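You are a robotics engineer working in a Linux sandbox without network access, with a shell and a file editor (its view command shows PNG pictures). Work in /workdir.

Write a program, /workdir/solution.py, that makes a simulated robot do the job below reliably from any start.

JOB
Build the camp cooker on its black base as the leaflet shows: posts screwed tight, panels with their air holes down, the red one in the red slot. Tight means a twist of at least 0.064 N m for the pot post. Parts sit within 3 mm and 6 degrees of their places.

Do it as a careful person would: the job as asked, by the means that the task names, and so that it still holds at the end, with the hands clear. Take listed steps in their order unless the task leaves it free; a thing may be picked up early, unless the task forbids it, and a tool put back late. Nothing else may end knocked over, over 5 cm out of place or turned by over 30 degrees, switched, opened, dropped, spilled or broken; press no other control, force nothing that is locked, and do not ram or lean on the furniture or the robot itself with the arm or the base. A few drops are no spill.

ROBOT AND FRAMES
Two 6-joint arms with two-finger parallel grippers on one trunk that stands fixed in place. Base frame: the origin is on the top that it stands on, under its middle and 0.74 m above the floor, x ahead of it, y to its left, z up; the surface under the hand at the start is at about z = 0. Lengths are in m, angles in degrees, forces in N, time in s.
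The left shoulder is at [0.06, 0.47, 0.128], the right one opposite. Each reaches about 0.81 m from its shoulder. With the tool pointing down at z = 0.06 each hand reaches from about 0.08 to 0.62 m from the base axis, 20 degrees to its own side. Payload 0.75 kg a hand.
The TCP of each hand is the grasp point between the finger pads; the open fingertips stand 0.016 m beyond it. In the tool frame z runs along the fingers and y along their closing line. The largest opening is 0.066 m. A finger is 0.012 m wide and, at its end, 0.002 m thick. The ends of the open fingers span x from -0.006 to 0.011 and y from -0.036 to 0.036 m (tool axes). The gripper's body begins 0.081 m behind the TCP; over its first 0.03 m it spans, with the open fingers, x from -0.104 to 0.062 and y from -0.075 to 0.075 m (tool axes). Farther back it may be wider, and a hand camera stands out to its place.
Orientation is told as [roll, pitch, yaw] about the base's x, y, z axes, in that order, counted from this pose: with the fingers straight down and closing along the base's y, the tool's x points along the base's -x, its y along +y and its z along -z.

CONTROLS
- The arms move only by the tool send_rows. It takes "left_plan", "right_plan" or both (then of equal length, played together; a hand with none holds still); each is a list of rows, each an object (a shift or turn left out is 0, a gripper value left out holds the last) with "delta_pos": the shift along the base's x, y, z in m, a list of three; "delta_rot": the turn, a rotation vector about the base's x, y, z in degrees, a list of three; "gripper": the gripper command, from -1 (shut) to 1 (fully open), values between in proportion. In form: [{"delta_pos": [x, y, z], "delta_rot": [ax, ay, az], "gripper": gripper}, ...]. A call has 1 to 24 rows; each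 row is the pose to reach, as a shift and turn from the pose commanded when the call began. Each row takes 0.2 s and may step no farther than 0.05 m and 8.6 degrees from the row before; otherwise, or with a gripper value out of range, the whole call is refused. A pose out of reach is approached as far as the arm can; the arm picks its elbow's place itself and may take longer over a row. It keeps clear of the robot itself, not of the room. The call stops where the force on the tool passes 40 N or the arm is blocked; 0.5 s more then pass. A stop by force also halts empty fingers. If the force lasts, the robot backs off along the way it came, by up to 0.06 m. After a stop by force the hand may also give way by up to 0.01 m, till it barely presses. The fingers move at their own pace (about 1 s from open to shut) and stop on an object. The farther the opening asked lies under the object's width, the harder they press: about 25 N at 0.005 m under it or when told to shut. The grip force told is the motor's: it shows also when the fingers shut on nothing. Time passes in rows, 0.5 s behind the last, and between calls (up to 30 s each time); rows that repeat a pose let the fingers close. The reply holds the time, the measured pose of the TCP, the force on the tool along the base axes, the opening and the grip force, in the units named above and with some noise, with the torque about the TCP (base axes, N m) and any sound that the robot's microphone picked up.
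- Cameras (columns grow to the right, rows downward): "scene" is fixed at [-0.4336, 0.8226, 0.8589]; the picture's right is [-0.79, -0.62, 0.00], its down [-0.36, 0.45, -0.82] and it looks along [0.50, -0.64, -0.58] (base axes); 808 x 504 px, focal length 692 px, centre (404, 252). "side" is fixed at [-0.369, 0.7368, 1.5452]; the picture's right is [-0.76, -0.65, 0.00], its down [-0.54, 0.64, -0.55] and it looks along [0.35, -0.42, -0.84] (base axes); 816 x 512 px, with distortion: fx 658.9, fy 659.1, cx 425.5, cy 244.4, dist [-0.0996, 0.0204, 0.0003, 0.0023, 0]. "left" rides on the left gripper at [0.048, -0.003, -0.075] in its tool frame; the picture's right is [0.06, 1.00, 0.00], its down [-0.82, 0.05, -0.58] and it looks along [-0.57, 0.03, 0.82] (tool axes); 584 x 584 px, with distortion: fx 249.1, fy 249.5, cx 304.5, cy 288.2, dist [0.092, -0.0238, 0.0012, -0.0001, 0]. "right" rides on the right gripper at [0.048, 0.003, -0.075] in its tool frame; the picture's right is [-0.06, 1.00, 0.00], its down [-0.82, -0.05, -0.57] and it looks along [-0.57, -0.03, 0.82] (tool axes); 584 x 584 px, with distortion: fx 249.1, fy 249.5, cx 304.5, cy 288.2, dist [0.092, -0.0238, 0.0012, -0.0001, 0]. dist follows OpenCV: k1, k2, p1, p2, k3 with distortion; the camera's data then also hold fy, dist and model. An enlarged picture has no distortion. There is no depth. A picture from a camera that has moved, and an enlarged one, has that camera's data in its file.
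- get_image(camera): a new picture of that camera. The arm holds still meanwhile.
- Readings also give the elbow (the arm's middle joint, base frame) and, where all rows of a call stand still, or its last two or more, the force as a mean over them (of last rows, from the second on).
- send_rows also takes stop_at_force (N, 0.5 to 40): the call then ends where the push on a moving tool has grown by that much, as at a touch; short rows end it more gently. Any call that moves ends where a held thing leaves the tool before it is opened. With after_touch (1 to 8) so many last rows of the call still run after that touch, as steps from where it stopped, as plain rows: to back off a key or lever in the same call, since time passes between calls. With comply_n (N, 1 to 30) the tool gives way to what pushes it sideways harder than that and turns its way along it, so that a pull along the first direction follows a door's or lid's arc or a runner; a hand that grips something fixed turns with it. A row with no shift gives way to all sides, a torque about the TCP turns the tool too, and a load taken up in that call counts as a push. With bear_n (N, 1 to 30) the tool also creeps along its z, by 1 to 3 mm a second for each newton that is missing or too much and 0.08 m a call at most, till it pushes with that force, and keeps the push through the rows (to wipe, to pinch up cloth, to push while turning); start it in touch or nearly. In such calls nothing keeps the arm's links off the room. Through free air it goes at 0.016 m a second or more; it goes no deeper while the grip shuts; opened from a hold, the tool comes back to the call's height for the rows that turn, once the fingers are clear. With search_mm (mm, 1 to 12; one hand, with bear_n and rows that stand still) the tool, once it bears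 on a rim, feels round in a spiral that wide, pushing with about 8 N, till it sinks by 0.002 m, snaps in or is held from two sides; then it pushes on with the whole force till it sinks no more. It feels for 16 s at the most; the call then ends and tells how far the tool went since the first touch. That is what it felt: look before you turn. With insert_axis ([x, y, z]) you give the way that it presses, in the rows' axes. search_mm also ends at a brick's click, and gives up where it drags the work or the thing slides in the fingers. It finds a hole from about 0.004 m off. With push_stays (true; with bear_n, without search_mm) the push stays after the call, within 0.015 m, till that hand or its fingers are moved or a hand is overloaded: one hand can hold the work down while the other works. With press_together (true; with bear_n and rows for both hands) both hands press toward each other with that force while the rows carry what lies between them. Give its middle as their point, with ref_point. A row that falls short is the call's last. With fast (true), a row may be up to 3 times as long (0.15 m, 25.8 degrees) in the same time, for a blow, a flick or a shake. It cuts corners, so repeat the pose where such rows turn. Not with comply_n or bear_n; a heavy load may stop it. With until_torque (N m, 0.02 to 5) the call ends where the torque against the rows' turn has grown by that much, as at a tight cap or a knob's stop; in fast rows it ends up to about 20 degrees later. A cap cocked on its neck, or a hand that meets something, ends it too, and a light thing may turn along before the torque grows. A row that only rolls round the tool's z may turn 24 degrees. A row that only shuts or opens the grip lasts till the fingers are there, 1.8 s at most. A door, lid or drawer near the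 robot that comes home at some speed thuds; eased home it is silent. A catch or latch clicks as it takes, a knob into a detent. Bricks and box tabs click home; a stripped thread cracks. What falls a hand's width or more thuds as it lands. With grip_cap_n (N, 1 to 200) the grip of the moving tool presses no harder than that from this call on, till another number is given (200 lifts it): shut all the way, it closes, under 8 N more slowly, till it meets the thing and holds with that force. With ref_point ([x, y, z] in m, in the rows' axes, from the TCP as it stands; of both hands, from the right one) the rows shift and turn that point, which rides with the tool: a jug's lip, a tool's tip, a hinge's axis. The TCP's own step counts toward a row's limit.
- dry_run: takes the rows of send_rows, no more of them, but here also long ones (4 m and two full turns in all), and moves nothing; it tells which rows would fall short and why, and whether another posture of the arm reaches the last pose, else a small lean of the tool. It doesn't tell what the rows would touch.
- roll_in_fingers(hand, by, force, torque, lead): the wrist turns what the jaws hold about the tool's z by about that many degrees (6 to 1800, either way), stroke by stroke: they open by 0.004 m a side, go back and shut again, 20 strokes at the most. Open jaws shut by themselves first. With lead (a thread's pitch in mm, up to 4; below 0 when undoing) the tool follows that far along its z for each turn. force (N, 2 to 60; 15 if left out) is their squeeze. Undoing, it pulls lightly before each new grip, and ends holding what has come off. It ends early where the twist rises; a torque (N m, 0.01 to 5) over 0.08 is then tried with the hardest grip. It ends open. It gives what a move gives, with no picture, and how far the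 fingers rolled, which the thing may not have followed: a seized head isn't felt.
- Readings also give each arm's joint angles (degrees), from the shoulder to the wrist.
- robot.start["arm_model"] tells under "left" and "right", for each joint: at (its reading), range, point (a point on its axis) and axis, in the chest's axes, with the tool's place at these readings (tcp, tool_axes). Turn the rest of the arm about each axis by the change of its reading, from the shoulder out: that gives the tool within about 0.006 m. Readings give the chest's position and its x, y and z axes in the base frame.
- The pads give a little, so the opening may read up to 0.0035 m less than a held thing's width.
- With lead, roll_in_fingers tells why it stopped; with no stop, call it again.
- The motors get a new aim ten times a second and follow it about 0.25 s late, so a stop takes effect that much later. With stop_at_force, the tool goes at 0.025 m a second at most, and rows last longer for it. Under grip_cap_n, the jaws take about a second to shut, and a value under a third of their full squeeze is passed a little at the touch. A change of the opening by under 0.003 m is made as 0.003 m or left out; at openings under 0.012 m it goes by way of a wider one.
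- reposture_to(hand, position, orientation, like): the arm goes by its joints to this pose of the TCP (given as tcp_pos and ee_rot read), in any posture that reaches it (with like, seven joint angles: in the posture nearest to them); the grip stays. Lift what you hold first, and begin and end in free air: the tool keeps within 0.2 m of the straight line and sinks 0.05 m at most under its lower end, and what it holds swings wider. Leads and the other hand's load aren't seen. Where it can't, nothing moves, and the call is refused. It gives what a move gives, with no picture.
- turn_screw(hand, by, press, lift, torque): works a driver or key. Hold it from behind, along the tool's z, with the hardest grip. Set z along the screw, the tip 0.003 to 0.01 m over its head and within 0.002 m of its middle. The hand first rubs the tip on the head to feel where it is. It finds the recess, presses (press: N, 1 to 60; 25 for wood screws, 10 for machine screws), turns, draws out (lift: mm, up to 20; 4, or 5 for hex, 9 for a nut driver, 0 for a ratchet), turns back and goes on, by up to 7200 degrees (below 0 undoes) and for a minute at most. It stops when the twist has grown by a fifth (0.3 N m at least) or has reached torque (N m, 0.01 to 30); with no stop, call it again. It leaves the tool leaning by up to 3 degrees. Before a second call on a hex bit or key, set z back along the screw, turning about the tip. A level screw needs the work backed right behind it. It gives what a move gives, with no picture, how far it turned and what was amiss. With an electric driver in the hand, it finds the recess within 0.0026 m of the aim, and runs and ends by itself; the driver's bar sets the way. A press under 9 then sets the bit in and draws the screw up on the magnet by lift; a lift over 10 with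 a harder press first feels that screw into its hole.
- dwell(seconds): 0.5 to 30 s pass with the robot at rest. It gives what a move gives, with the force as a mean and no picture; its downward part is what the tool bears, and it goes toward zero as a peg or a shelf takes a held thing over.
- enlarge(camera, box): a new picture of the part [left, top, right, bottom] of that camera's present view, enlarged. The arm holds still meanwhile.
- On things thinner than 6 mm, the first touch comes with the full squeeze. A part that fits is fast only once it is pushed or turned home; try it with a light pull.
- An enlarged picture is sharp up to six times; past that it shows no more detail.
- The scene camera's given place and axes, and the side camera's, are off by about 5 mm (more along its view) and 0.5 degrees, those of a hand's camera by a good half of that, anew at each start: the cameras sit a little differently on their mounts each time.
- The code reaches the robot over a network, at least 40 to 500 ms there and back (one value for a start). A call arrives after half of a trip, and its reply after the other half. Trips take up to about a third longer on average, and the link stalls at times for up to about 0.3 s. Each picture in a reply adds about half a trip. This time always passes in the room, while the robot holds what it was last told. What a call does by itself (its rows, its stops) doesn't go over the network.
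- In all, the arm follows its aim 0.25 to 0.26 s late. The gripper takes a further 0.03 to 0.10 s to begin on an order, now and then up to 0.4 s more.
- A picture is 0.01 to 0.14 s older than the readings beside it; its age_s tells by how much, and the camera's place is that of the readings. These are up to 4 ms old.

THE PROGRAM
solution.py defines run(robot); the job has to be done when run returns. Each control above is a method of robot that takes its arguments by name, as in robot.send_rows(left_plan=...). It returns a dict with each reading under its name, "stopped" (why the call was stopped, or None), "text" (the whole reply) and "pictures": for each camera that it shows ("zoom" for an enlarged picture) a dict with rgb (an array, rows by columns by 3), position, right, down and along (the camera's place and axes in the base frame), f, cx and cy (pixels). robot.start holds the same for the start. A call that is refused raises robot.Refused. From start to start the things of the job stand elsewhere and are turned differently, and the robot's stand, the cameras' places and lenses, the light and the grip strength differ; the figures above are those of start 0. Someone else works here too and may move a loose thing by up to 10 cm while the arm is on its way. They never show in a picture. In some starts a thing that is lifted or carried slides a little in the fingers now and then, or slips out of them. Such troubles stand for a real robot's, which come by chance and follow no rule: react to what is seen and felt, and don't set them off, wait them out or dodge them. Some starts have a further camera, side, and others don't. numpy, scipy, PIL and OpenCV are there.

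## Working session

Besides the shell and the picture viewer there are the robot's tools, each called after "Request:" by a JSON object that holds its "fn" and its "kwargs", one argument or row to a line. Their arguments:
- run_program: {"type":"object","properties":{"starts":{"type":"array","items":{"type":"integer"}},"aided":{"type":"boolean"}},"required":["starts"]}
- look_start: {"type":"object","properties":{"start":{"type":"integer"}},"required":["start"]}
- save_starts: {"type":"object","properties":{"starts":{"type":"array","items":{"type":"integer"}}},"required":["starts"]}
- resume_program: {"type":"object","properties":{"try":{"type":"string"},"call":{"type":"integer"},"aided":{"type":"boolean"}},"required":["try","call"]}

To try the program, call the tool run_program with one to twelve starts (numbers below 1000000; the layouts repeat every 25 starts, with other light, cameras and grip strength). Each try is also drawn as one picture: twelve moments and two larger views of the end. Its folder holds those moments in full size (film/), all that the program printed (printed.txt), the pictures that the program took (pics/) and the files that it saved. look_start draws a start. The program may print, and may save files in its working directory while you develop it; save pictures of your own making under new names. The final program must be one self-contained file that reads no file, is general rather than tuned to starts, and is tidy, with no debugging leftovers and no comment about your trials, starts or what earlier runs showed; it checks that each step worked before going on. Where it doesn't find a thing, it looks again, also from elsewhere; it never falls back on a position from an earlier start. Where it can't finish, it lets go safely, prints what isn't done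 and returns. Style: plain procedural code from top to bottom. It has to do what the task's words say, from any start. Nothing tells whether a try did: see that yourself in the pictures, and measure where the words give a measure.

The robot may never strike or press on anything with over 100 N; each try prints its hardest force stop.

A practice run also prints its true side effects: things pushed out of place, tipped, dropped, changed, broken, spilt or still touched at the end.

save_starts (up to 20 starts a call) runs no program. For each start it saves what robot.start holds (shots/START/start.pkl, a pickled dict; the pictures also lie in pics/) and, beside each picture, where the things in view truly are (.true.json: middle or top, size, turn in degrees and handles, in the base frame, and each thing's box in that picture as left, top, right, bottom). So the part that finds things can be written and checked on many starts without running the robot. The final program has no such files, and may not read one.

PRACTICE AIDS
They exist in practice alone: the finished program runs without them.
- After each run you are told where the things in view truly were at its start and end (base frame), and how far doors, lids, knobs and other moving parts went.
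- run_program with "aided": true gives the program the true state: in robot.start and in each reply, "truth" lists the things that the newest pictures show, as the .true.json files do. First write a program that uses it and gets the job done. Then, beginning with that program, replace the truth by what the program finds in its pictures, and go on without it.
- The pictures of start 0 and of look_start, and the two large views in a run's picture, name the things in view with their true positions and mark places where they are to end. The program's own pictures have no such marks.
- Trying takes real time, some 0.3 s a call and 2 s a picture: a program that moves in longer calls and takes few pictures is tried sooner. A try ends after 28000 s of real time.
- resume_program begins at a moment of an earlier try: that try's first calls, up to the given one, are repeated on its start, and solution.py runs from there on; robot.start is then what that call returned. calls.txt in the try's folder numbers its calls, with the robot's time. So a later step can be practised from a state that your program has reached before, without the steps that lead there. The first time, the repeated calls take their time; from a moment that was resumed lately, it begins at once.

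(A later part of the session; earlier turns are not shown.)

```bash
cd /workdir && ls && wc -l src/* && cat dev/build.sh && df -h . | tail -1
```

```text
dev
keep
pics
runs
shots
solution.py
src
start0
tmp
   35 src/00_head.py
   81 src/10_geom.py
  226 src/20_arm.py
  335 src/30_see.py
  158 src/40_cal.py
  178 src/50_plan.py
  147 src/55_find.py
  320 src/60_move.py
  204 src/70_job.py
   49 src/parts.py
 1733 total
#!/bin/bash
# usage: build.sh [experiment [checkpoint]]  -> solution.py
cd /workdir
python3 - "$@" <<'Q'
import sys,glob,os,base64,zlib
parts=sorted(glob.glob('src/[0-9]*.py'))
t=''.join(open(f).read() for f in parts)
t=t.replace('#PARTS\n',open('src/parts.py').read())
open('dev/core.py','w').write(t)
if len(sys.argv)>1:
    t+='\nCK=%r\n'%(base64.b64encode(zlib.compress(open(sys.argv[2],'rb').read())).decode() if len(sys.argv)>2 else None)
    t+=open('dev/wrap.py').read()+open('dev/trace.py').read()+open(sys.argv[1]).read()
open('solution.py','w').write(t.rstrip()+'\n')
Q
python3 -c "import ast;ast.parse(open('/workdir/solution.py').read())"
/dev/vda        252G   22G   60G  27% /
```

```bash
cd /workdir && cat src/50_plan.py src/70_job.py
```

```text
# ---------------------------------------------------------------- grips


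def pinch(point, heading=0.0, lean=0.0):
    """The tool's pose that has the middle of its pads on the point (millimetres, degrees)."""
    return hand_pose(np.array(point) * MM, heading * DEG, lean * DEG) @ shift(*-PAD)


def handling(thing, turns, grips, footprint, width, clear, entry, slack=4.0, leeway=2.5, squeeze=200):
    """How a kind of part is handled; lengths are in millimetres.

    turns: in how many turns about its axis it looks the same. grips: (tool pose, cost) in its frame.
    footprint: upright bars (end, end, radius, top) that enclose it. width, clear: the opening that holds it and the one
    that passes round it. entry: how far above its seat it first meets it. slack: how far beside its seat it may be let go.
    leeway: how far beside its seat it may stay.
    """
    vars(thing).update(turns=turns, grips=grips, width=width * MM, clear=clear * MM, entry=entry * MM, slack=slack * MM,
                       leeway=leeway * MM, squeeze=squeeze, top=footprint[0][3] * MM,
                       height=max(bar[3] for bar in footprint) * MM,
                       footprint=[(np.r_[a, top] * MM, np.r_[b, top] * MM, r * MM) for a, b, r, top in footprint])


def disc(radius, top):
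    return (0, 0), (0, 0), radius, top


def leaning(z, leans, offsets=(0,)):
    return [(pinch((x, 0, z), 0, lean), 0.06 * abs(lean) + 0.1 * abs(x)) for lean in leans for x in offsets]


def wall_grips(radius, z, azimuths, leans):
    return [(spin(azimuth * DEG) @ pinch((radius, 0, z), heading, lean), 0.08 * abs(lean))
            for azimuth in azimuths for heading in (90, -90) for lean in leans]


def facing_handle(grips):
    """Makes a grip on the pot the dearer the farther it has the camera from the handle, by which the pot's turn is seen."""
    return [(grip, cost + 40 * norm((apply(grip, CAMERA) - POT.handle[1])[:2])) for grip, cost in grips]


TABS = [(*apply(spin(k * DEG), [(52, -9, 0), (52, 9, 0)])[:, :2], 1.5, 22) for k in (60, 180, 300)]
POT_BARS = [disc(41, 70), ((-41, 0), (-66, 0), 3, 62)]
handling(POST, 24, leaning(56, (0, 10, 16, 22, 30)), [disc(7.5, 70), disc(3, 83)], width=14.5, clear=36, entry=5.5)
handling(PAN, 72, wall_grips(33, 11.5, [0], (-5, 0, 5)), [disc(34, 16)], width=1.3, clear=18, entry=4.5, slack=2.2)
handling(STOVE, 24, leaning(23, (-18, -12, 0, 12, 18)), [disc(29.5, 44)], width=58, clear=66, entry=14, slack=1.4,
         leeway=1.5, squeeze=12)
handling(COVER, 24, leaning(11, (0, 10, 20)), [disc(18.5, 2), disc(6, 17)], width=12, clear=26, entry=5, slack=1.8, leeway=2.1)
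handling(RING, 3, wall_grips(51.8, 13.5, [60], (-12, 0, 12)), [disc(56, 4)] + TABS, width=2.6, clear=18, entry=13.5)
handling(TALL_PANEL, 2, leaning(77, (0, 10, 20, 30)), [((-37, 0), (37, 0), 1.2, 85)], width=2, clear=22, entry=12)
handling(RED_PANEL, 2, leaning(40, (0, 10, 20, 30), (0, -10, -20)), [((-37, 0), (37, 0), 1.2, 45)], width=2, clear=18, entry=8)
handling(POT, 1, facing_handle(wall_grips(40.3, 58, range(-120, 121, 30), (-12, 0, 12))), POT_BARS, width=1.5, clear=20,
         entry=19, slack=1.2, leeway=1.5)
handling(LID, 24, leaning(23, (-25, 0, 15, 20, 25, 35)), [disc(43, 12), disc(9, 30)], width=17, clear=36, entry=8, slack=1.6, leeway=1.9)
POT_BY_HANDLE = SimpleNamespace(**vars(POT))
handling(POT_BY_HANDLE, 1, leaning(55, (10, 20, 30), [-60]), POT_BARS, width=5.6, clear=24, entry=0)
BASE.footprint = [(np.array([0, 0, 0.011]), np.array([0, 0, 0.011]), 0.1)] + [
    (*apply(spin(k * 60 * DEG), [(SLOT_RADIUS, -0.037, 0.022), (SLOT_RADIUS, 0.037, 0.022)]), 0.006) for k in range(6)]


def hand_points(opening):
    """Points all over the fingers, the gripper's body and its camera, in the tool's frame."""
    levels = np.array([(16.6, -1.5, 9, 2), (0, -7, 12, 8), (-20, -15, 17, 19), (-40, -23, 22, 27), (-48, -26, 30, 28),
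                       (-60, -29, 33, 29)]) * MM
    points = []
    for z in np.linspace(levels[-1, 0], levels[0, 0], 14):
        low, high, thick = (np.interp(-z, -levels[:, 0], levels[:, k]) for k in (1, 2, 3))
        points += [(x, side * (opening / 2 + y), z) for x in np.linspace(low, high, 7) for y in np.linspace(0, thick, 4)
                   for side in (1, -1)]
    camera = [CAMERA + (x, y, 0.003) for x in (-0.015, 0, 0.015) for y in (-0.018, 0, 0.018)]
    return np.r_[points, BODY, camera]


def obstacles(but=None):
    """The upright bars that enclose the known parts, the held one and this one left out."""
    placed = [(part.thing, pose_of(part)) for part in cell.parts
              if part is not but and part.pose is not None and part.carrier in (None, "base")]
    placed.append((BASE, cell.base))
    return [(apply(pose, a), apply(pose, b), r) for thing, pose in placed for a, b, r in thing.footprint]


def clearances(points, bars):
    """How near the points come to the robot's trunk and to each bar."""
    rooms = [norm(points[:, :2], axis=1).min() - TRUNK]
    for a, b, radius in bars:
        along, offsets = (b - a)[:2], points[:, :2] - a[:2]
        offsets = offsets - np.clip(offsets @ along / (along @ along + 1e-12), 0, 1)[:, None] * along
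        rooms.append(np.maximum(np.hypot(*offsets.T) - radius, points[:, 2] - max(a[2], b[2])).min())
    return np.array(rooms)


def awkwardness(arm, tool, points, bars):
    """A cost of working at this pose: a stretched or folded arm, little room, a grip that has just failed, a far-turned wrist."""
    wrist = apply(tool, [0, 0, -0.2]) + [0, 0, 0.035] - arm.shoulder
    stretch = max(0.0, norm(wrist) - 0.572) / 0.01 + max(0.0, 0.24 - norm(wrist), 0.14 - shoulder_room(arm, tool)) / 0.02
    if stretch > 3.5:
        return np.inf
    crowding = np.exp(np.minimum(-clearances(apply(tool, points), bars) / 0.004, 4)).sum()
    repeats = sum(np.exp(-norm(gap(tool, snag) / spread(30, 35)) ** 2) for snag in cell.snags)
    return stretch ** 2 + 12 * crowding + 4 * repeats + abs(wrap(bearing(-tool[:3, 0]) - bearing(wrist))) / np.pi


def best_turn(arm, thing, pose, grip, points, bars):
    """Among the turns in which the thing looks the same, the pose that suits the grip best, and its cost."""
    bars = [bar for bar in bars if norm((bar[0] - pose[:3, 3])[:2]) < 0.16 + bar[2]]
    poses = [pose @ spin(2 * np.pi * k / thing.turns) for k in range(thing.turns)]
    costs = [awkwardness(arm, option @ grip, points, bars) for option in poses]
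    for k in np.argsort(costs)[:12]:
        if costs[k] < np.inf and all(posture(arm, shift(z=z) @ poses[k] @ grip) is not None for z in (0, 0.035)):
            return poses[k], costs[k]
    return pose, np.inf


def mat_behind(part):
    """Where a part lies on the bare top, the raised mat may begin right behind it."""
    x, y, z = pose_of(part)[:3, 3]
    middle = np.array([x + 0.6 * part.thing.footprint[0][2] + 1.0, y, MAT])
    return [(middle, middle, 1.0)] if z < MAT / 2 else []


def plan_move(part, seat):
    """The arm and grip that take the part from where it is to the seat (base frame), or None."""
    thing, bars, plans = part.thing, obstacles(but=part), []
    taking, leaving = hand_points(thing.clear), hand_points(min(thing.width + 0.008, WIDEST))
    for arm in cell.arms:
        for grip, cost in thing.grips:
            start, first = best_turn(arm, thing, pose_of(part), grip, taking, bars + mat_behind(part))
            if first < np.inf:
                end, second = best_turn(arm, thing, cell.base @ seat, grip, leaving, bars)
                plans.append(SimpleNamespace(arm=arm, grip=grip, start=start, seat=inv(cell.base) @ end, cost=cost + first + second))
    return min((plan for plan in plans if plan.cost < np.inf), key=lambda plan: plan.cost, default=None)


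def plan_wedge(part, seat):
    """The arm and the grip, by the fingertips and a little askew, for the top of a panel that stands in its slot."""
    bars, points, plans = obstacles(but=part), hand_points(part.thing.clear), []
    for lean, bank, x in itertools.product(range(-30, 31, 10), range(-16, 17, 8), (0, -20)):
        grip = hand_pose((x * MM, 0, part.thing.top - 0.002), 6 * DEG, lean * DEG, bank * DEG) @ shift(*-PAD)
        for arm in cell.arms:
            pose, cost = best_turn(arm, part.thing, cell.base @ seat, grip, points, bars)
            cost += 0.06 * abs(lean) + 0.4 * abs(bank) + 0.1 * abs(x)
            plans.append(SimpleNamespace(arm=arm, grip=grip, start=pose, seat=inv(cell.base) @ pose, cost=cost))
    if min(plan.cost for plan in plans) == np.inf:
        raise Trouble("no hand can reach the %s in its slot" % part.thing.name)
    return min(plans, key=lambda plan: plan.cost)


def aloft(arm, tool):
    """The pose raised till the hand and what it holds pass over everything."""
    points = [apply(part.pose, part.thing.points * [1, 1, 0]) for part in cell.parts if part.carrier == arm.hand]
    points = apply(tool, np.concatenate(points + [[(0, 0, TIP)]]))
    lowest = points[points[:, 2].argmin()]
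    tops = [max(a[2], b[2]) for a, b, _ in obstacles()] if cell.base is not None else []
    rise = max(0.0, max(tops + [MAT + TALL_PANEL.height]) + 0.02 - lowest[2])
    raised = shift(z=rise) @ tool
    return raised if posture(arm, raised) is not None else within_reach(arm, raised, lowest + [0, 0, rise], elbow=22)


def carry(arm, goal):
    """Goes up, across and down to the goal."""
    here = true_tool(arm)
    if norm(gap(here, goal)[:2]) < 0.015 and norm(gap(here, goal)[3:]) < 20 * DEG:
        return travel(arm, goal)
    stops = [stop for stop, end in ((aloft(arm, here), here), (aloft(arm, goal), goal)) if stop[2, 3] > end[2, 3] + 0.003]
    travel(arm, *stops, goal)


def park(arm):
    side = np.sign(arm.shoulder[1])
    carry(arm, hand_pose((0.30, 0.36 * side, 0.22), -side * 30 * DEG))


def take_turn(arm):
    """Gets the other arm out of this one's way."""
    for other in cell.arms:
        if other is not arm and true_tool(other)[1, 3] * np.sign(other.shoulder[1]) < 0.3:
            park(other)


# ---------------------------------------------------------------- the job

THREAD = 0.004
KIT = [RING, POT, LID, STOVE, PAN, COVER] + [POST] * 3 + [TALL_PANEL] * 5 + [RED_PANEL]
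HOSTS = {"stove": "pan", "cover": "stove", "lid": "pot"}


def stud(angle):
    return spin(angle * DEG) @ shift(STUD_RADIUS, 0, PLATE + THREAD)


def slot(angle):
    return spin(angle * DEG) @ shift(SLOT_RADIUS, 0, PLATE) @ spin(90 * DEG)


def start_up(robot):
    cell.robot, cell.base, cell.anchored, cell.views, cell.snags = robot, None, False, [], []
    cell.parts = [SimpleNamespace(thing=thing, pose=None, carrier=None, seat=None, plan=None, tries=0) for thing in KIT]
    cell.left, cell.right = cell.arms = [new_arm(robot.start, hand) for hand in ("left", "right")]
    take_reading(robot.start)
    for arm in cell.arms:
        arm.lens = make_view(arm, robot.start["pictures"][arm.hand])


def prepare(hand):
    """Calibrates an arm on the base and has it look its half of the mat over."""
    arm = getattr(cell, hand)
    take_turn(arm)
    calibrate_arm(arm)
    cell.views += survey(arm)


def find_parts():
    for thing in {thing.name: thing for thing in KIT}.values():
        find(cell.views, thing)


def relay_plan(part, seat):
    """Where no one arm can do the move: the best first leg to an empty slot, from which the other arm can go on."""
    before, options = (part.pose, part.carrier), []
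    for stopover in [slot(angle) for angle in range(0, 360, 60)] if part.thing.turns == 2 else []:
        if all(other.seat is None or norm((other.seat - stopover)[:3, 3]) > 0.01 for other in cell.parts):
            first = plan_move(part, stopover)
            part.pose, part.carrier = stopover, "base"
            second = first and plan_move(part, seat)
            part.pose, part.carrier = before
            options += [(first.cost + second.cost, first)] if second else []
    if not options:
        raise Trouble("no hand can bring the %s to its seat" % part.thing.name)
    return min(options, key=lambda option: option[0])[1]


def let_go(arm):
    """Frees a hand after a mishap; what is still in its fingers is first stood back where it was taken."""
    for part in cell.parts:
        if part.carrier == arm.hand and arm.opening > EMPTY:
            if norm(gap(true_tool(arm), part.plan.gripped)[:3]) > 0.01:
                carry(arm, shift(z=0.03) @ part.plan.gripped)
                settle(arm, shift(z=0.03) @ part.plan.gripped)
            creep(arm, part.plan.gripped, learn=0)
            part.pose, part.carrier = part.plan.start, None
        elif part.carrier == arm.hand:
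            part.pose, part.carrier = pose_of(part), None
    set_opening(arm, min(WIDEST, arm.opening + 0.016))
    carry(arm, aloft(arm, true_tool(arm)))


def recover(plan, part):
    """Lets go and finds the part again: at its seat, where it was taken, or wherever else it has got to."""
    arm, thing = plan.arm, part.thing
    let_go(arm)
    last = pose_of(part)
    place = min(cell.base @ plan.seat, plan.start, key=lambda place: norm((last - place)[:2, 3]))
    part.pose, part.carrier, views, pose = place, None, [], None
    for _ in range(2 if norm((last - place)[:2, 3]) < 0.025 else 0):
        step_aside(arm, apply(place, [0, 0, thing.top]))
        pose = sight_standing(arm, thing, place, 8, views, 0.7)
    if pose is None:
        return look_for(part, last)
    part.pose = pose
    if floor_under(pose[:3, 3]) > MAT:
        sight_base(arm)
        part.pose, part.carrier = inv(cell.base) @ pose, "base"


def aim_at(part, seat, host):
    """Where a part is let go: on a host it follows the host's real place most of the way; the red panel starts aslant."""
    if host is not None:
        return shift(*0.7 * apply(inv(cell.base) @ pose_of(host), [0, 0, host.thing.top])[:2]) @ seat
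    if part.thing is RED_PANEL:
        return seat @ shift(z=0.008) @ frame(turn([6 * DEG, 0, 0])) @ shift(z=-0.004)
    return seat


def seat_part(part, seat):
    """Brings a part to its seat (base frame). Where it does not go in, the part that is to take it is looked at too."""
    thing = part.thing
    host = next((other for other in cell.parts if other.thing.name == HOSTS.get(thing.name)), None)
    if part.pose is None:
        look_for(part)
    for part.tries in range(7):
        direct = plan_move(part, aim_at(part, seat, host))
        plan = direct or relay_plan(part, aim_at(part, seat, host))
        try:
            take(plan, part)
            put(plan, part)
            release(plan, part)
            is_seated(plan.arm, part, seat if direct else plan.seat)
        except Trouble as trouble:
            print(trouble)
            cell.snags.append(plan.start @ plan.grip)
            recover(plan, part)
            if host is not None and part.carrier is None and not isinstance(trouble, Lost):
                inspect(host)
        if part.carrier == "base" and sits_well(part, seat) and (thing.turns != 2 or stand_panel(part, seat)):
            part.seat, cell.snags = seat, []
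            return
    raise Trouble("the %s would not stay in its seat" % thing.name)


def fit_part(thing, seat):
    """Seats a loose part of this kind: one that has been gripped before, or else the nearest."""
    loose = [part for part in cell.parts if part.thing is thing and part.seat is None]
    seat_part(min(loose, key=lambda part: (part.plan is None, np.inf if part.pose is None
                                           else norm(gap(pose_of(part), cell.base)[:2]))), seat)


def inspect(part):
    """Looks at a fitted part again and puts it right if it has shifted. Tells whether it needed no touch."""
    part.thing, part.tries = POT_BY_HANDLE if part.thing is POT else part.thing, 9
    thing, seat, seated = part.thing, part.seat, False
    if part.pose is None:
        seat_part(part, seat)
    plan = plan_wedge(part, seat) if thing.turns == 2 else plan_move(part, seat)
    if plan is None:
        raise Trouble("no hand can reach the %s" % thing.name)
    hover(plan, thing, cell.base @ plan.seat)
    try:
        seated = is_seated(plan.arm, part, seat)
    except Lost:
        recover(plan, part)
    if seated and (thing.turns != 2 or stands_firm(part, seat, 2.8 * MM)):
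        return True
    if thing is POT_BY_HANDLE and part.carrier == "base":
        plan.start = pose_of(part)
        slide(plan, part)
    elif not (seated and stand_panel(part, seat)):
        seat_part(part, seat)
    return False


def check_work(*names):
    """Inspects the parts of these kinds in turn, till a whole round needs no touch."""
    parts, untouched = [part for name in names for part in cell.parts if part.thing.name == name], 0
    for part in parts * 8:
        untouched = untouched + 1 if inspect(part) else 0
        if untouched == len(parts):
            return
    raise Trouble("the parts do not stay in their seats")


def screw_post(angle):
    screw(next(part for part in cell.parts if part.seat is not None and np.allclose(part.seat, stud(angle))))


STEPS = [("calibrating the %s arm" % hand, prepare, hand) for hand in ("right", "left")] + [("finding the parts", find_parts)]
STEPS += [("post at %d degrees" % angle, fit_part, POST, stud(angle)) for angle in (-120, 0, 120)]
STEPS += [("tightening the post at %d degrees" % angle, screw_post, angle) for angle in (-120, 0, 120)]
STEPS += [("pan", fit_part, PAN, shift(z=PLATE)),
          ("stove", fit_part, STOVE, shift(z=PLATE + 0.0024)),
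          ("cover", fit_part, COVER, shift(z=PLATE + 0.0424)),
          ("checking the stove", check_work, "stove", "cover"),
          ("ring", fit_part, RING, shift(z=PLATE + 0.07))]
STEPS += [("tall panel at %d degrees" % angle, fit_part, TALL_PANEL, slot(angle)) for angle in (-60, -120, 0, 60, 120)]
STEPS += [("red panel", fit_part, RED_PANEL, slot(180)),
          ("standing the panels upright", check_work, "tall panel", "red panel"),
          ("pot", fit_part, POT, shift(z=PLATE + 0.074) @ spin(90 * DEG)),
          ("lid", fit_part, LID, shift(z=PLATE + 0.1368)),
          ("the last check", check_work, "pot", "lid", "tall panel", "red panel")]


def attempt(name, action, *arguments):
    """Runs one step and tells whether it worked."""
    try:
        action(*arguments)
    except (Trouble, cell.robot.Refused) as trouble:
        print("%s: %s" % (name, trouble))
        return False
    return True


def run(robot):
    start_up(robot)
    steps, failures = list(STEPS), 0
    while steps and failures < 4:
        if attempt(*steps[0]):
            steps.pop(0)
            continue
        failures += 1
        for arm in cell.arms:
            attempt("letting go", let_go, arm)
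    for arm in cell.arms:
        attempt("drawing the hand back", park, arm)
    print("Not done: %s." % ", ".join(step[0] for step in steps) if steps else "The cooker is built.")
```

```bash
cd /workdir && cat src/60_move.py src/55_find.py
```

```text
# ---------------------------------------------------------------- taking and putting


def sight_base(arm):
    """Notes where the base is now; it slides a little when it is worked on."""
    view = look(arm, base_outline(), margin=4)
    for span, tries, share, count in ((spread(4, 4, 0.5, 0, 0, 3), 800, 0.55, 25), (spread(40, 40, 0.5, 0, 0, 15), 15000, 0.75, 60)):
        guess = search_pose([view], BASE, cell.base, span, 2, tries)
        fit = fit_pose([view], BASE, guess, spread(2, 2, 1, 0.3, 0.3, 1), reaches=(5, 3, 2, 2))
        if fit.share > share and fit.count > count:
            cell.base = shift(*fit.pose[:3, 3]) @ spin(bearing(fit.pose[:3, 0]))
            return


def sight_standing(arm, thing, pose, off, views, least=0.55):
    """Adds a close view of a part that should stand within so many millimetres of the pose. Gives its pose, or None."""
    views.append(look(arm, apply(pose, thing.points), margin=25))
    pivot, doubt, prior = shift(z=thing.top), loose_doubt(thing), None
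    if thing.turns != 2:
        yaw = {1: 18 + off, 3: 4 + 2 * off}.get(thing.turns, 0)
        span = spread(off + 4, off + 4, 3 * len(views), 2 + off / 2, 2 + off / 2, yaw)
    elif len(views) > 1:
        span = spread(off + 3, off + 8, 7, 8, 10, 2 + off)
    else:
        pivot, span = shift(z=0.005), spread(3 + 1.5 * off, 1.5 * off, 0, 8, 0, 1 + off)
        doubt, prior = span + spread(0.3, 0.15), pose
    best = SimpleNamespace(pose=pose, share=0.0)

    def search(middle, scope, blur, tries):
        if best.share >= 0.8:
            return best
        guess = search_pose(views, thing, middle, scope, blur, tries, pivot)
        return max(best, fit_pose(views, thing, guess, doubt, (6, 4, 3, 2), prior, pivot), key=lambda fit: fit.share)
    for blur in (2, 3, 1.5):
        best = search(pose, span, blur, 6000)
    for blur in (3, 2) if thing.turns != 2 else ():
        best = search(pose, span * [1, 1, 3, 3, 3, 1], blur, 18000)
        best = search(best.pose, spread(2, 2, 4, 5, 5, 0) + span * [0, 0, 0, 0, 0, 0.25], blur / 2, 6000)
    if thing is POT and (handle_blues(views, best.pose) - 0.05).clip(-0.05, 0.05).sum() < 0:
        return None
    return best.pose if best.share > (least if prior is None else max(least, 0.66)) else None


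def step_aside(arm, target):
    """Moves the camera to see the target from another side."""
    ahead, now = bearing(target - arm.shoulder), bearing(-true_tool(arm)[:3, 0])
    heading = ahead - np.copysign(60 * DEG, wrap(now - ahead))
    carry(arm, aloft(arm, within_reach(arm, viewpoint(target, heading, 0.16, 10 * DEG), target)))


def check_grip(arm, thing):
    if cell.reading[arm.hand + "_finger_force"] < 3:
        take_reading(cell.robot.dwell(seconds=1.5))
    if not max(EMPTY, thing.width - 0.005) < arm.opening < thing.width + 0.003:
        raise Lost("the %s is not in the fingers" % thing.name)


def sight_held(arm, part):
    """Notes how the part sits in the fingers, where it may have slid; a panel slides only in its plane. Tells whether it showed."""
    thing = part.thing
    check_grip(arm, thing)
    view = look(arm, apply(pose_of(part), thing.points))
    pose, pivot = view.tool @ part.pose, inv(part.pose) @ shift(*PAD)
    play = spread(1, 0.4, 1, 0.3, 2, 0.5) if thing.turns == 2 else spread(1.5, 1, 1.5, 3, 3, 2)
    best = fit_pose([view], thing, pose, play, (5, 4, 3, 2), pivot=pivot)
    margin, good = (0.025, 0.96) if thing.turns == 2 else (0.08, 0.85)
    for k, scales in enumerate(([3, 2, 3, 1, 2, 1], [5, 2, 9, 2, 8, 2], [9, 2, 16, 4, 10, 2])):
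        if best.share < good - 0.05 * k:
            guess = search_pose([view], thing, pose, play * scales, 1.5, 5000 * 2 ** k, pivot)
            fit = fit_pose([view], thing, guess, play * scales, (4, 3, 2), pose, pivot)
            best = fit if fit.share > max(0.65 + 0.05 * k, best.share + margin) else best
    if best.share > 0.5:
        slip = untwist(inv(pose @ pivot) @ best.pose @ pivot) * ([1, 0, 1, 0, 1, 0] if thing.turns == 2 else 1)
        part.pose = shift(*PAD) @ twist(slip) @ inv(pivot)
    return best.share > 0.5


def clear_of(thing, grip):
    """How far above the grip the fingertips are clear of the part."""
    return max(0.03, thing.height + 0.014 - apply(grip, [0, 0, TIP])[2])


def hover(plan, thing, pose):
    """Brings the open hand over a part at this pose."""
    take_turn(plan.arm)
    set_opening(plan.arm, thing.clear)
    carry(plan.arm, shift(z=clear_of(thing, plan.grip)) @ pose @ plan.grip)


def grasp(plan, part):
    """Sights the part from close by, gets the fingers round it and shuts them. A leaning panel is met half way."""
    arm, thing, pose = plan.arm, part.thing, plan.start
    lift = shift(z=clear_of(thing, plan.grip))
    hover(plan, thing, pose)
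    for _ in range(3):
        pose = sight_standing(arm, thing, pose, 4, [])
        if pose is None:
            raise Lost("the %s is not where it was" % thing.name)
        part.pose, part.carrier = pose, None
        if thing.turns == 2:
            pose = righted(pose @ shift(z=0.55 * thing.top)) @ shift(z=-0.55 * thing.top)
        goal = pose @ plan.grip
        if norm(gap(true_tool(arm), goal)[:2]) < 0.005:
            break
        carry(arm, lift @ goal)
    blocked = not creep(arm, goal, learn=0.5) or (gap(goal, true_tool(arm))[2] > 0.0035 and arm.force[2] > 10)
    if not blocked:
        settle(arm, goal)
    if blocked or norm(apply(inv(true_tool(arm)) @ goal, PAD) - PAD) > 0.005:
        creep(arm, lift @ goal)
        raise Trouble("the fingers did not get round the %s" % thing.name)
    set_opening(arm, 0, grip_cap_n=thing.squeeze)
    part.plan, plan.start, plan.gripped = plan, part.pose, true_tool(arm)
    x, _, z = apply(inv(plan.gripped) @ goal, PAD) - PAD
    part.pose, part.carrier = shift(x, 0, z) @ inv(plan.grip), arm.hand
    check_grip(arm, thing)


def take(plan, part):
    """Grips the part and lifts it clear."""
    grasp(plan, part)
    creep(plan.arm, shift(z=0.03) @ plan.gripped, pace=0.008)
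    sight_held(plan.arm, part)


def off_seat(thing, pose, seat):
    """How far beside and above its seat a part is: a panel by its foot, a round part by its rim."""
    mark = [0, 0, 0.005 if thing.turns == 2 else thing.top]
    offset = apply(pose, mark) - apply(seat, mark)
    return norm(offset[:2]), offset[2]


def put(plan, part):
    """Sets the held part into its seat. Where it lands on a rim it is lifted and tried again, a little to one side."""
    arm, thing = plan.arm, part.thing

    def goal(z, aside=(0, 0)):
        return shift(*aside, z) @ cell.base @ plan.seat @ inv(part.pose)
    height, blocked = thing.entry + 0.005, 0
    carry(arm, goal(thing.entry + 0.016))
    for attempt in range(10):
        sight_base(arm)
        if not (sight_held(arm, part) or sight_held(arm, part)):
            raise Trouble("the %s does not show in the fingers" % thing.name)
        aside = 0.0007 * max(0, blocked - 1) ** 0.5 * spin(2.4 * blocked)[:2, 0]
        creep(arm, goal(height, aside), learn=0.6)
        settle(arm, goal(height, aside), part.pose[:3, 3], 1.3 * MM, 2)
        if thing.entry > 0.01 and height > thing.entry:
            creep(arm, goal(thing.entry - 0.007, aside), learn=0)
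        if off_seat(thing, pose_of(part), cell.base @ plan.seat)[1] < thing.entry - 0.002 or thing.entry < 0.01:
            creep(arm, goal(-0.002, aside), learn=0)
            short = off_seat(thing, pose_of(part), cell.base @ plan.seat)[1]
            if 1.2 * MM < short < 0.5 * thing.entry:
                creep(arm, goal(-0.002 - short, aside), learn=0)
        sight_held(arm, part)
        beside, above = off_seat(thing, pose_of(part), cell.base @ plan.seat)
        if above > max(0.0034, 0.3 * thing.entry) or beside > thing.slack + 0.002:
            blocked, height = blocked + 1, thing.entry + 0.005
        elif beside > thing.slack + 0.1 * MM * attempt:
            height = 0.005
        else:
            return
        creep(arm, goal(height + 0.003, aside), learn=0.6)
    raise Trouble("the %s did not go into its seat" % thing.name)


def release(plan, part):
    """Takes the push off, opens the fingers and draws them away."""
    arm, thing = plan.arm, part.thing
    creep(arm, shift(z=0.001) @ true_tool(arm), learn=0)
    here = true_tool(arm)
    part.pose, part.carrier = inv(cell.base) @ pose_of(part), "base"
    set_opening(arm, min(WIDEST, thing.width + 0.012))
    creep(arm, shift(z=clear_of(thing, plan.grip)) @ here, pace=0.008)


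def slide(plan, part):
    """Slides a part back into its seat without lifting it."""
    grasp(plan, part)
    goal = cell.base @ plan.seat @ inv(part.pose)
    creep(plan.arm, goal, learn=0.5)
    settle(plan.arm, goal, part.pose[:3, 3], 0.8 * MM)
    release(plan, part)


def sits_well(part, seat):
    """Whether the part is in its seat; a panel may still lean there."""
    thing = part.thing
    beside, above = off_seat(thing, part.pose, seat)
    turned = abs(wrap(bearing(part.pose[:3, 0]) - bearing(seat[:3, 0]), 2 * np.pi / thing.turns)) * (thing.turns < 6)
    upright = tilt_of(part.pose) < (8 if thing.turns == 2 else 5) * DEG
    return beside < min(thing.leeway + 0.2 * MM * part.tries, 2.7 * MM) and abs(above) < 2.3 * MM and turned < 3.5 * DEG and upright


def is_seated(arm, part, seat):
    """Sights the part on the base and tells whether it sits as it should; in doubt it looks from a second side too."""
    thing, views, top = part.thing, [], shift(z=part.thing.top)
    expected = seat if thing.turns == 2 else righted(inv(cell.base) @ pose_of(part) @ top) @ inv(top)
    for off in (0, 6):
        if views:
            step_aside(arm, apply(cell.base @ expected, [0, 0, thing.top]))
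        sight_base(arm)
        pose = sight_standing(arm, thing, cell.base @ expected, off, views)
        if pose is not None:
            part.pose, part.carrier = inv(cell.base) @ pose, "base"
            if sits_well(part, seat):
                return True
    if pose is None:
        raise Lost("the %s does not show in its seat" % thing.name)
    return False


def stands_firm(part, seat, within):
    """Whether a panel is upright in its slot; a tall one only stays so if it also sits there corner to corner."""
    lean = apply(inv(seat) @ part.pose, [0, 0, part.thing.top])[1]
    askew = abs(wrap(bearing(part.pose[:3, 0]) - bearing(seat[:3, 0]), np.pi))
    return abs(lean) < within and (askew > 0.3 * DEG or part.thing is RED_PANEL)


def wedge(part, seat):
    """Stands a panel upright: it is loose in its slot, so its top is pinched a little askew and let go till it stays."""
    thing = part.thing
    plan = plan_wedge(part, seat)
    arm, top = plan.arm, [0, 0, thing.top]
    take_turn(arm)
    set_opening(arm, thing.clear)
    astride = shift(*(apply(part.pose, top) - apply(seat, top)) / 2) @ plan.seat @ plan.grip
    carry(arm, shift(z=0.025) @ cell.base @ astride)
    sight_base(arm)
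    creep(arm, cell.base @ astride, learn=0.5)
    against = np.zeros(3)
    for attempt in range(14):
        settle(arm, cell.base @ shift(*against) @ plan.seat @ plan.grip, PAD, 0.9 * MM, 4)
        set_opening(arm, 0, grip_cap_n=thing.squeeze)
        set_opening(arm, thing.clear)
        sight_base(arm)
        pose = sight_standing(arm, thing, cell.base @ seat, 0, [])
        if pose is None:
            break
        part.pose = inv(cell.base) @ pose
        if stands_firm(part, seat, min(1.4 + 0.2 * attempt, 2.8) * MM):
            break
        against = np.clip(against + 0.5 * MM * unit(apply(seat, top) - apply(part.pose, top)) * [1, 1, 0], -3 * MM, 3 * MM)
    creep(arm, shift(z=0.03) @ true_tool(arm), pace=0.008)
    return arm


def stand_panel(part, seat):
    """Sees to it that a panel in its slot stands upright. Tells whether it does."""
    for _ in range(3):
        if not stands_firm(part, seat, 2.8 * MM) and not is_seated(wedge(part, seat), part, seat):
            return False
    return stands_firm(part, seat, 2.8 * MM)


# ---------------------------------------------------------------- screwing

STROKE = 310 * DEG


def screwing_grip(arm, part, roll):
    """The hand upright on the post, its wrist rolled so far clockwise from the middle."""
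    spot = np.r_[apply(cell.base, part.seat[:3, 3])[:2], cell.base[2, 3] + PLATE + 0.058]
    joints = posture(arm, hand_pose(spot, bearing(spot - arm.shoulder)) @ shift(*-PAD), elbow=16)
    if joints is None:
        raise Trouble("the %s hand cannot reach the post" % arm.hand)
    return hand_pose(spot, bearing(spot - arm.shoulder)) @ spin(roll - joints[5] * arm.clockwise) @ shift(*-PAD)


def roll_to(arm, part, roll, step=22 * DEG, **options):
    """Rolls the hand round the post. Tells whether it got there."""
    first, path = arm.joints[5] * arm.clockwise, [arm.joints]
    for angle in np.linspace(first, roll, int(abs(roll - first) / step) + 2)[1:]:
        path.append(solve_joints(arm, screwing_grip(arm, part, angle), path[-1]))
    return send_path(arm, path[1:], 0.5 * ("until_torque" not in options), fast=step > 8 * DEG, **options)


def grip_post(arm, part, roll):
    """Opens, rolls back and takes the post anew in the middle of the pads."""
    set_opening(arm, 0.03)
    roll_to(arm, part, roll)
    sight_base(arm)
    settle(arm, screwing_grip(arm, part, roll), PAD, 1.5 * MM, 2)
    set_opening(arm, 0, grip_cap_n=POST.squeeze)
    check_grip(arm, POST)


def over_post(arm, part, roll):
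    grip = screwing_grip(arm, part, roll)
    return within_reach(arm, shift(z=0.048) @ grip, apply(shift(z=0.048) @ grip, PAD), elbow=24)


def screw(part):
    """Screws a post that stands on its stud down, stroke by stroke, till the fingers slip on it."""
    spot = pose_of(part)[:3, 3]
    arm = min(cell.arms, key=lambda arm: norm(arm.shoulder + arm.unknowns[:3] - spot))
    take_turn(arm)
    set_opening(arm, 0.03)
    carry(arm, over_post(arm, part, 0))
    if not (is_seated(arm, part, part.seat) or sits_well(part, shift(z=-THREAD) @ part.seat)):
        raise Trouble("the post does not stand on its stud")
    carry(arm, over_post(arm, part, 0))
    creep(arm, screwing_grip(arm, part, 0))
    tight = False
    for _ in range(12):
        grip_post(arm, part, -STROKE / 2)
        if roll_to(arm, part, STROKE / 2, until_torque=0.08):
            continue
        grip_post(arm, part, -25 * DEG)
        roll_to(arm, part, 25 * DEG, 5 * DEG, until_torque=0.25)
        tight = cell.reading[arm.hand + "_moment"][2] > 0.09 and arm.opening > POST.width - 0.0015
        if tight:
            break
    set_opening(arm, 0.03)
    creep(arm, over_post(arm, part, arm.joints[5] * arm.clockwise), pace=0.008)
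    part.pose = shift(z=-THREAD) @ part.seat
    if not (tight and is_seated(arm, part, shift(z=-THREAD) @ part.seat)):
        raise Trouble("the post did not get tight")


# ---------------------------------------------------------------- finding the parts

BENCH = (0.08, 0.5), (-0.47, 0.52)
RACK_PITCH = 0.045


def panel_sketch(panel, bright, half):
    """A panel from afar: its top edge shines as a broad stripe."""
    edges = [line((-0.033, side * half, panel.top), (0.033, side * half, panel.top), 20, -side * bright) for side in (1, -1)]
    edges += [line((x, 0, 0.014), (x, 0, panel.top - 0.005), 10) for x in (-0.038, 0.038)]
    return shape(panel.name, edges)


SKETCHES = {"tall panel": panel_sketch(TALL_PANEL, 1, 0.003), "red panel": panel_sketch(RED_PANEL, 0, 0.002)}


def nearest_views(views, point, count):
    """The views that have the point in their picture, the nearest first."""
    views = [view for view in views if in_picture(view, pixels(view, apply(inv(view.camera), point)), -30)]
    return sorted(views, key=lambda view: norm(view.camera[:3, 3] - point))[:count]


def scan(views, thing, centre, reach):
    """Upright poses within reach of the centre at which the views show edges like the thing's, the best first."""
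    sketch, side, found = SKETCHES.get(thing.name, thing), 0.048, []
    grid = np.array([(x, y, 0) for x in np.arange(0, side, 0.004) for y in np.arange(0, side, 0.004)])
    for corner in [(x, y, MAT) for x in np.arange(*BENCH[0], side) for y in np.arange(*BENCH[1], side)]:
        middle = corner + grid.mean(0)
        near = nearest_views(views, middle, 4) if norm((middle - centre)[:2]) < reach else []
        for yaw in np.arange(0, 180, 10) * DEG if thing.turns == 2 else [0.0]:
            poses, merit = np.tile(spin(yaw), (len(grid), 1, 1)), np.zeros(len(grid))
            poses[:, :3, 3] = corner + grid
            for view in near:
                edges = own_edges(sketch, apply(spin(-yaw), view.camera[:3, 3] - middle))
                merit += np.maximum(agreement(view, poses, edges[::len(edges) // 40 + 1], 1.6), 0) ** 2
            found += [(merit[k], poses[k]) for k in np.argsort(-merit)[:4] if merit[k] > 0]
    return [pose for _, pose in sorted(found, key=lambda entry: -entry[0])]


def likeness(views, thing, pose):
    """How well the views bear the pose out, from 0 to 1."""
    if thing.turns == 2:
        top_edge = apply(pose, line((-0.03, 0, thing.top - 0.002), (0.03, 0, thing.top - 0.002), 15)[:, :3])
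        if (max(redness(view, top_edge) for view in views) > 0.4) != (thing is RED_PANEL):
            return 0.0
    shown = [(view, showing(view, thing, pose)) for view in views]
    total = sum(len(edges) * agreement(view, pose[None], edges, 0.8)[0] for view, edges in shown if len(edges))
    return total / (sum(len(edges) for _, edges in shown) + 15)


def examine(views, thing, pose, racked=False):
    """Works a rough pose out fully. Gives its likeness, which counts more for a panel in line with the others, and the pose."""
    views, pivot = nearest_views(views, pose[:3, 3], 3), shift(z=thing.top)
    if not views:
        return 0.0, pose
    if thing.turns == 2:
        span = spread(2, 11, 3, 7, 1, 1.5) if racked else spread(18, 5, 3, 7, 2, 7)
    else:
        span = spread(7, 7, 9, *[7 if thing.top > 0.04 else 16] * 2, 0)
    pose = search_pose(views, thing, pose, span, 1.3, 3000, pivot)
    turned = [pose @ spin(yaw) for yaw in np.arange(0, 360 / thing.turns, 3) * DEG]
    if thing.name == "pot":
        pose = max(turned, key=lambda option: handle_blues(views, option).clip(0).sum())
    elif thing is RING:
        pose = max(turned, key=lambda option: likeness(views, thing, option))
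    pose = fit_pose(views, thing, pose, loose_doubt(thing), (3, 2, 2), pivot=pivot).pose
    merit = likeness(views, thing, pose) * (1.5 if racked else 1)
    if apply(pose, thing.points)[:, 2].min() < -0.007 or (thing.turns == 2 and tilt_of(pose) > 13 * DEG):
        merit /= 2
    return merit, upright_under(apply(pose, [0, 0, thing.top]), pose) if thing.turns == 2 else pose


def upright_under(point, pose):
    return shift(point[0], point[1], MAT) @ spin(bearing(pose[:3, 0]))


def loose_doubt(thing):
    return spread(4, 4, 3, 4, 4, 4 if thing.turns < 6 else 0.01)


def is_free(thing, pose):
    """Whether a thing at this pose would stand clear of the base and of the parts already known."""
    a, b, radius = thing.footprint[0]
    return clearances(apply(pose, np.linspace(a, b, 5)) * [1, 1, 0], obstacles()).min() > max(radius - 0.012, 0.008)


def beside_panels():
    """Where a panel would stand in the racks next to those of the loose panels that are known."""
    loose = [part.pose for part in cell.parts if part.thing.turns == 2 and part.pose is not None and part.carrier is None]
    return [pose @ shift(y=side * RACK_PITCH) for pose in loose for side in (1, -1)]


def find(views, thing, last=None):
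    """Gives poses to the missing parts of one kind, as far as the views show them; with a last pose, only round that."""
    missing = [part for part in cell.parts if part.thing is thing and part.pose is None]
    if not missing:
        return
    centre, reach = (np.zeros(3), 1.0) if last is None else (last[:3, 3], 0.17)
    rough, examined = scan(views, thing, centre, reach), {}
    for part in missing:
        chosen = []
        for pose in rough:
            if len(chosen) < 6 and all(norm((pose - other)[:2, 3]) > 0.025 for other in chosen) and is_free(thing, pose):
                chosen.append(pose)
        racks = beside_panels() + ([] if last is None else [upright_under(centre, last)])
        racks = [pose for pose in racks if thing.turns == 2 and norm((pose[:3, 3] - centre)[:2]) < reach]
        for k, pose in enumerate(racks + chosen):
            if pose.tobytes() not in examined and is_free(thing, pose):
                examined[pose.tobytes()] = examine(views, thing, pose, k < len(racks))
        merit, pose = max((entry for entry in examined.values() if is_free(thing, entry[1])),
                          key=lambda entry: entry[0], default=(0, None))
        if merit < {"post": 0.3, "tall panel": 0.3, "red panel": 0.18}.get(thing.name, 0.38):
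            return
        part.pose, part.carrier = pose, None


def look_down(arm, spot, swing=0.0):
    """A wide picture of the mat round the spot."""
    target = np.r_[spot[:2], MAT]
    carry(arm, within_reach(arm, viewpoint(target, bearing(target - arm.shoulder) + swing, 0.32, -10 * DEG), target))
    return look(arm)


def survey(arm, swing=0.0):
    """Pictures of this arm's half of the mat."""
    side = np.sign(arm.shoulder[1])
    take_turn(arm)
    set_opening(arm, WIDEST)
    return [look_down(arm, (x, y * side), swing) for x, y in ((0.2, 0.08), (0.36, 0.15), (0.36, 0.34), (0.19, 0.34))]


def look_for(part, last=None):
    """Looks for a part round the place where it was last, then all over the mat from new sides."""
    part.pose, part.carrier = None, None
    if last is not None:
        spot = last[:3, 3]
        arm = min(cell.arms, key=lambda arm: norm(arm.shoulder - spot))
        take_turn(arm)
        set_opening(arm, WIDEST)
        find([look_down(arm, spot, swing * DEG) for swing in (-40, 0, 40)], part.thing, last)
    for swing in (25, -25):
        if part.pose is None:
            find([view for arm in cell.arms for view in survey(arm, swing * DEG)], part.thing)
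    if part.pose is None:
        raise Trouble("the %s was not found" % part.thing.name)
```

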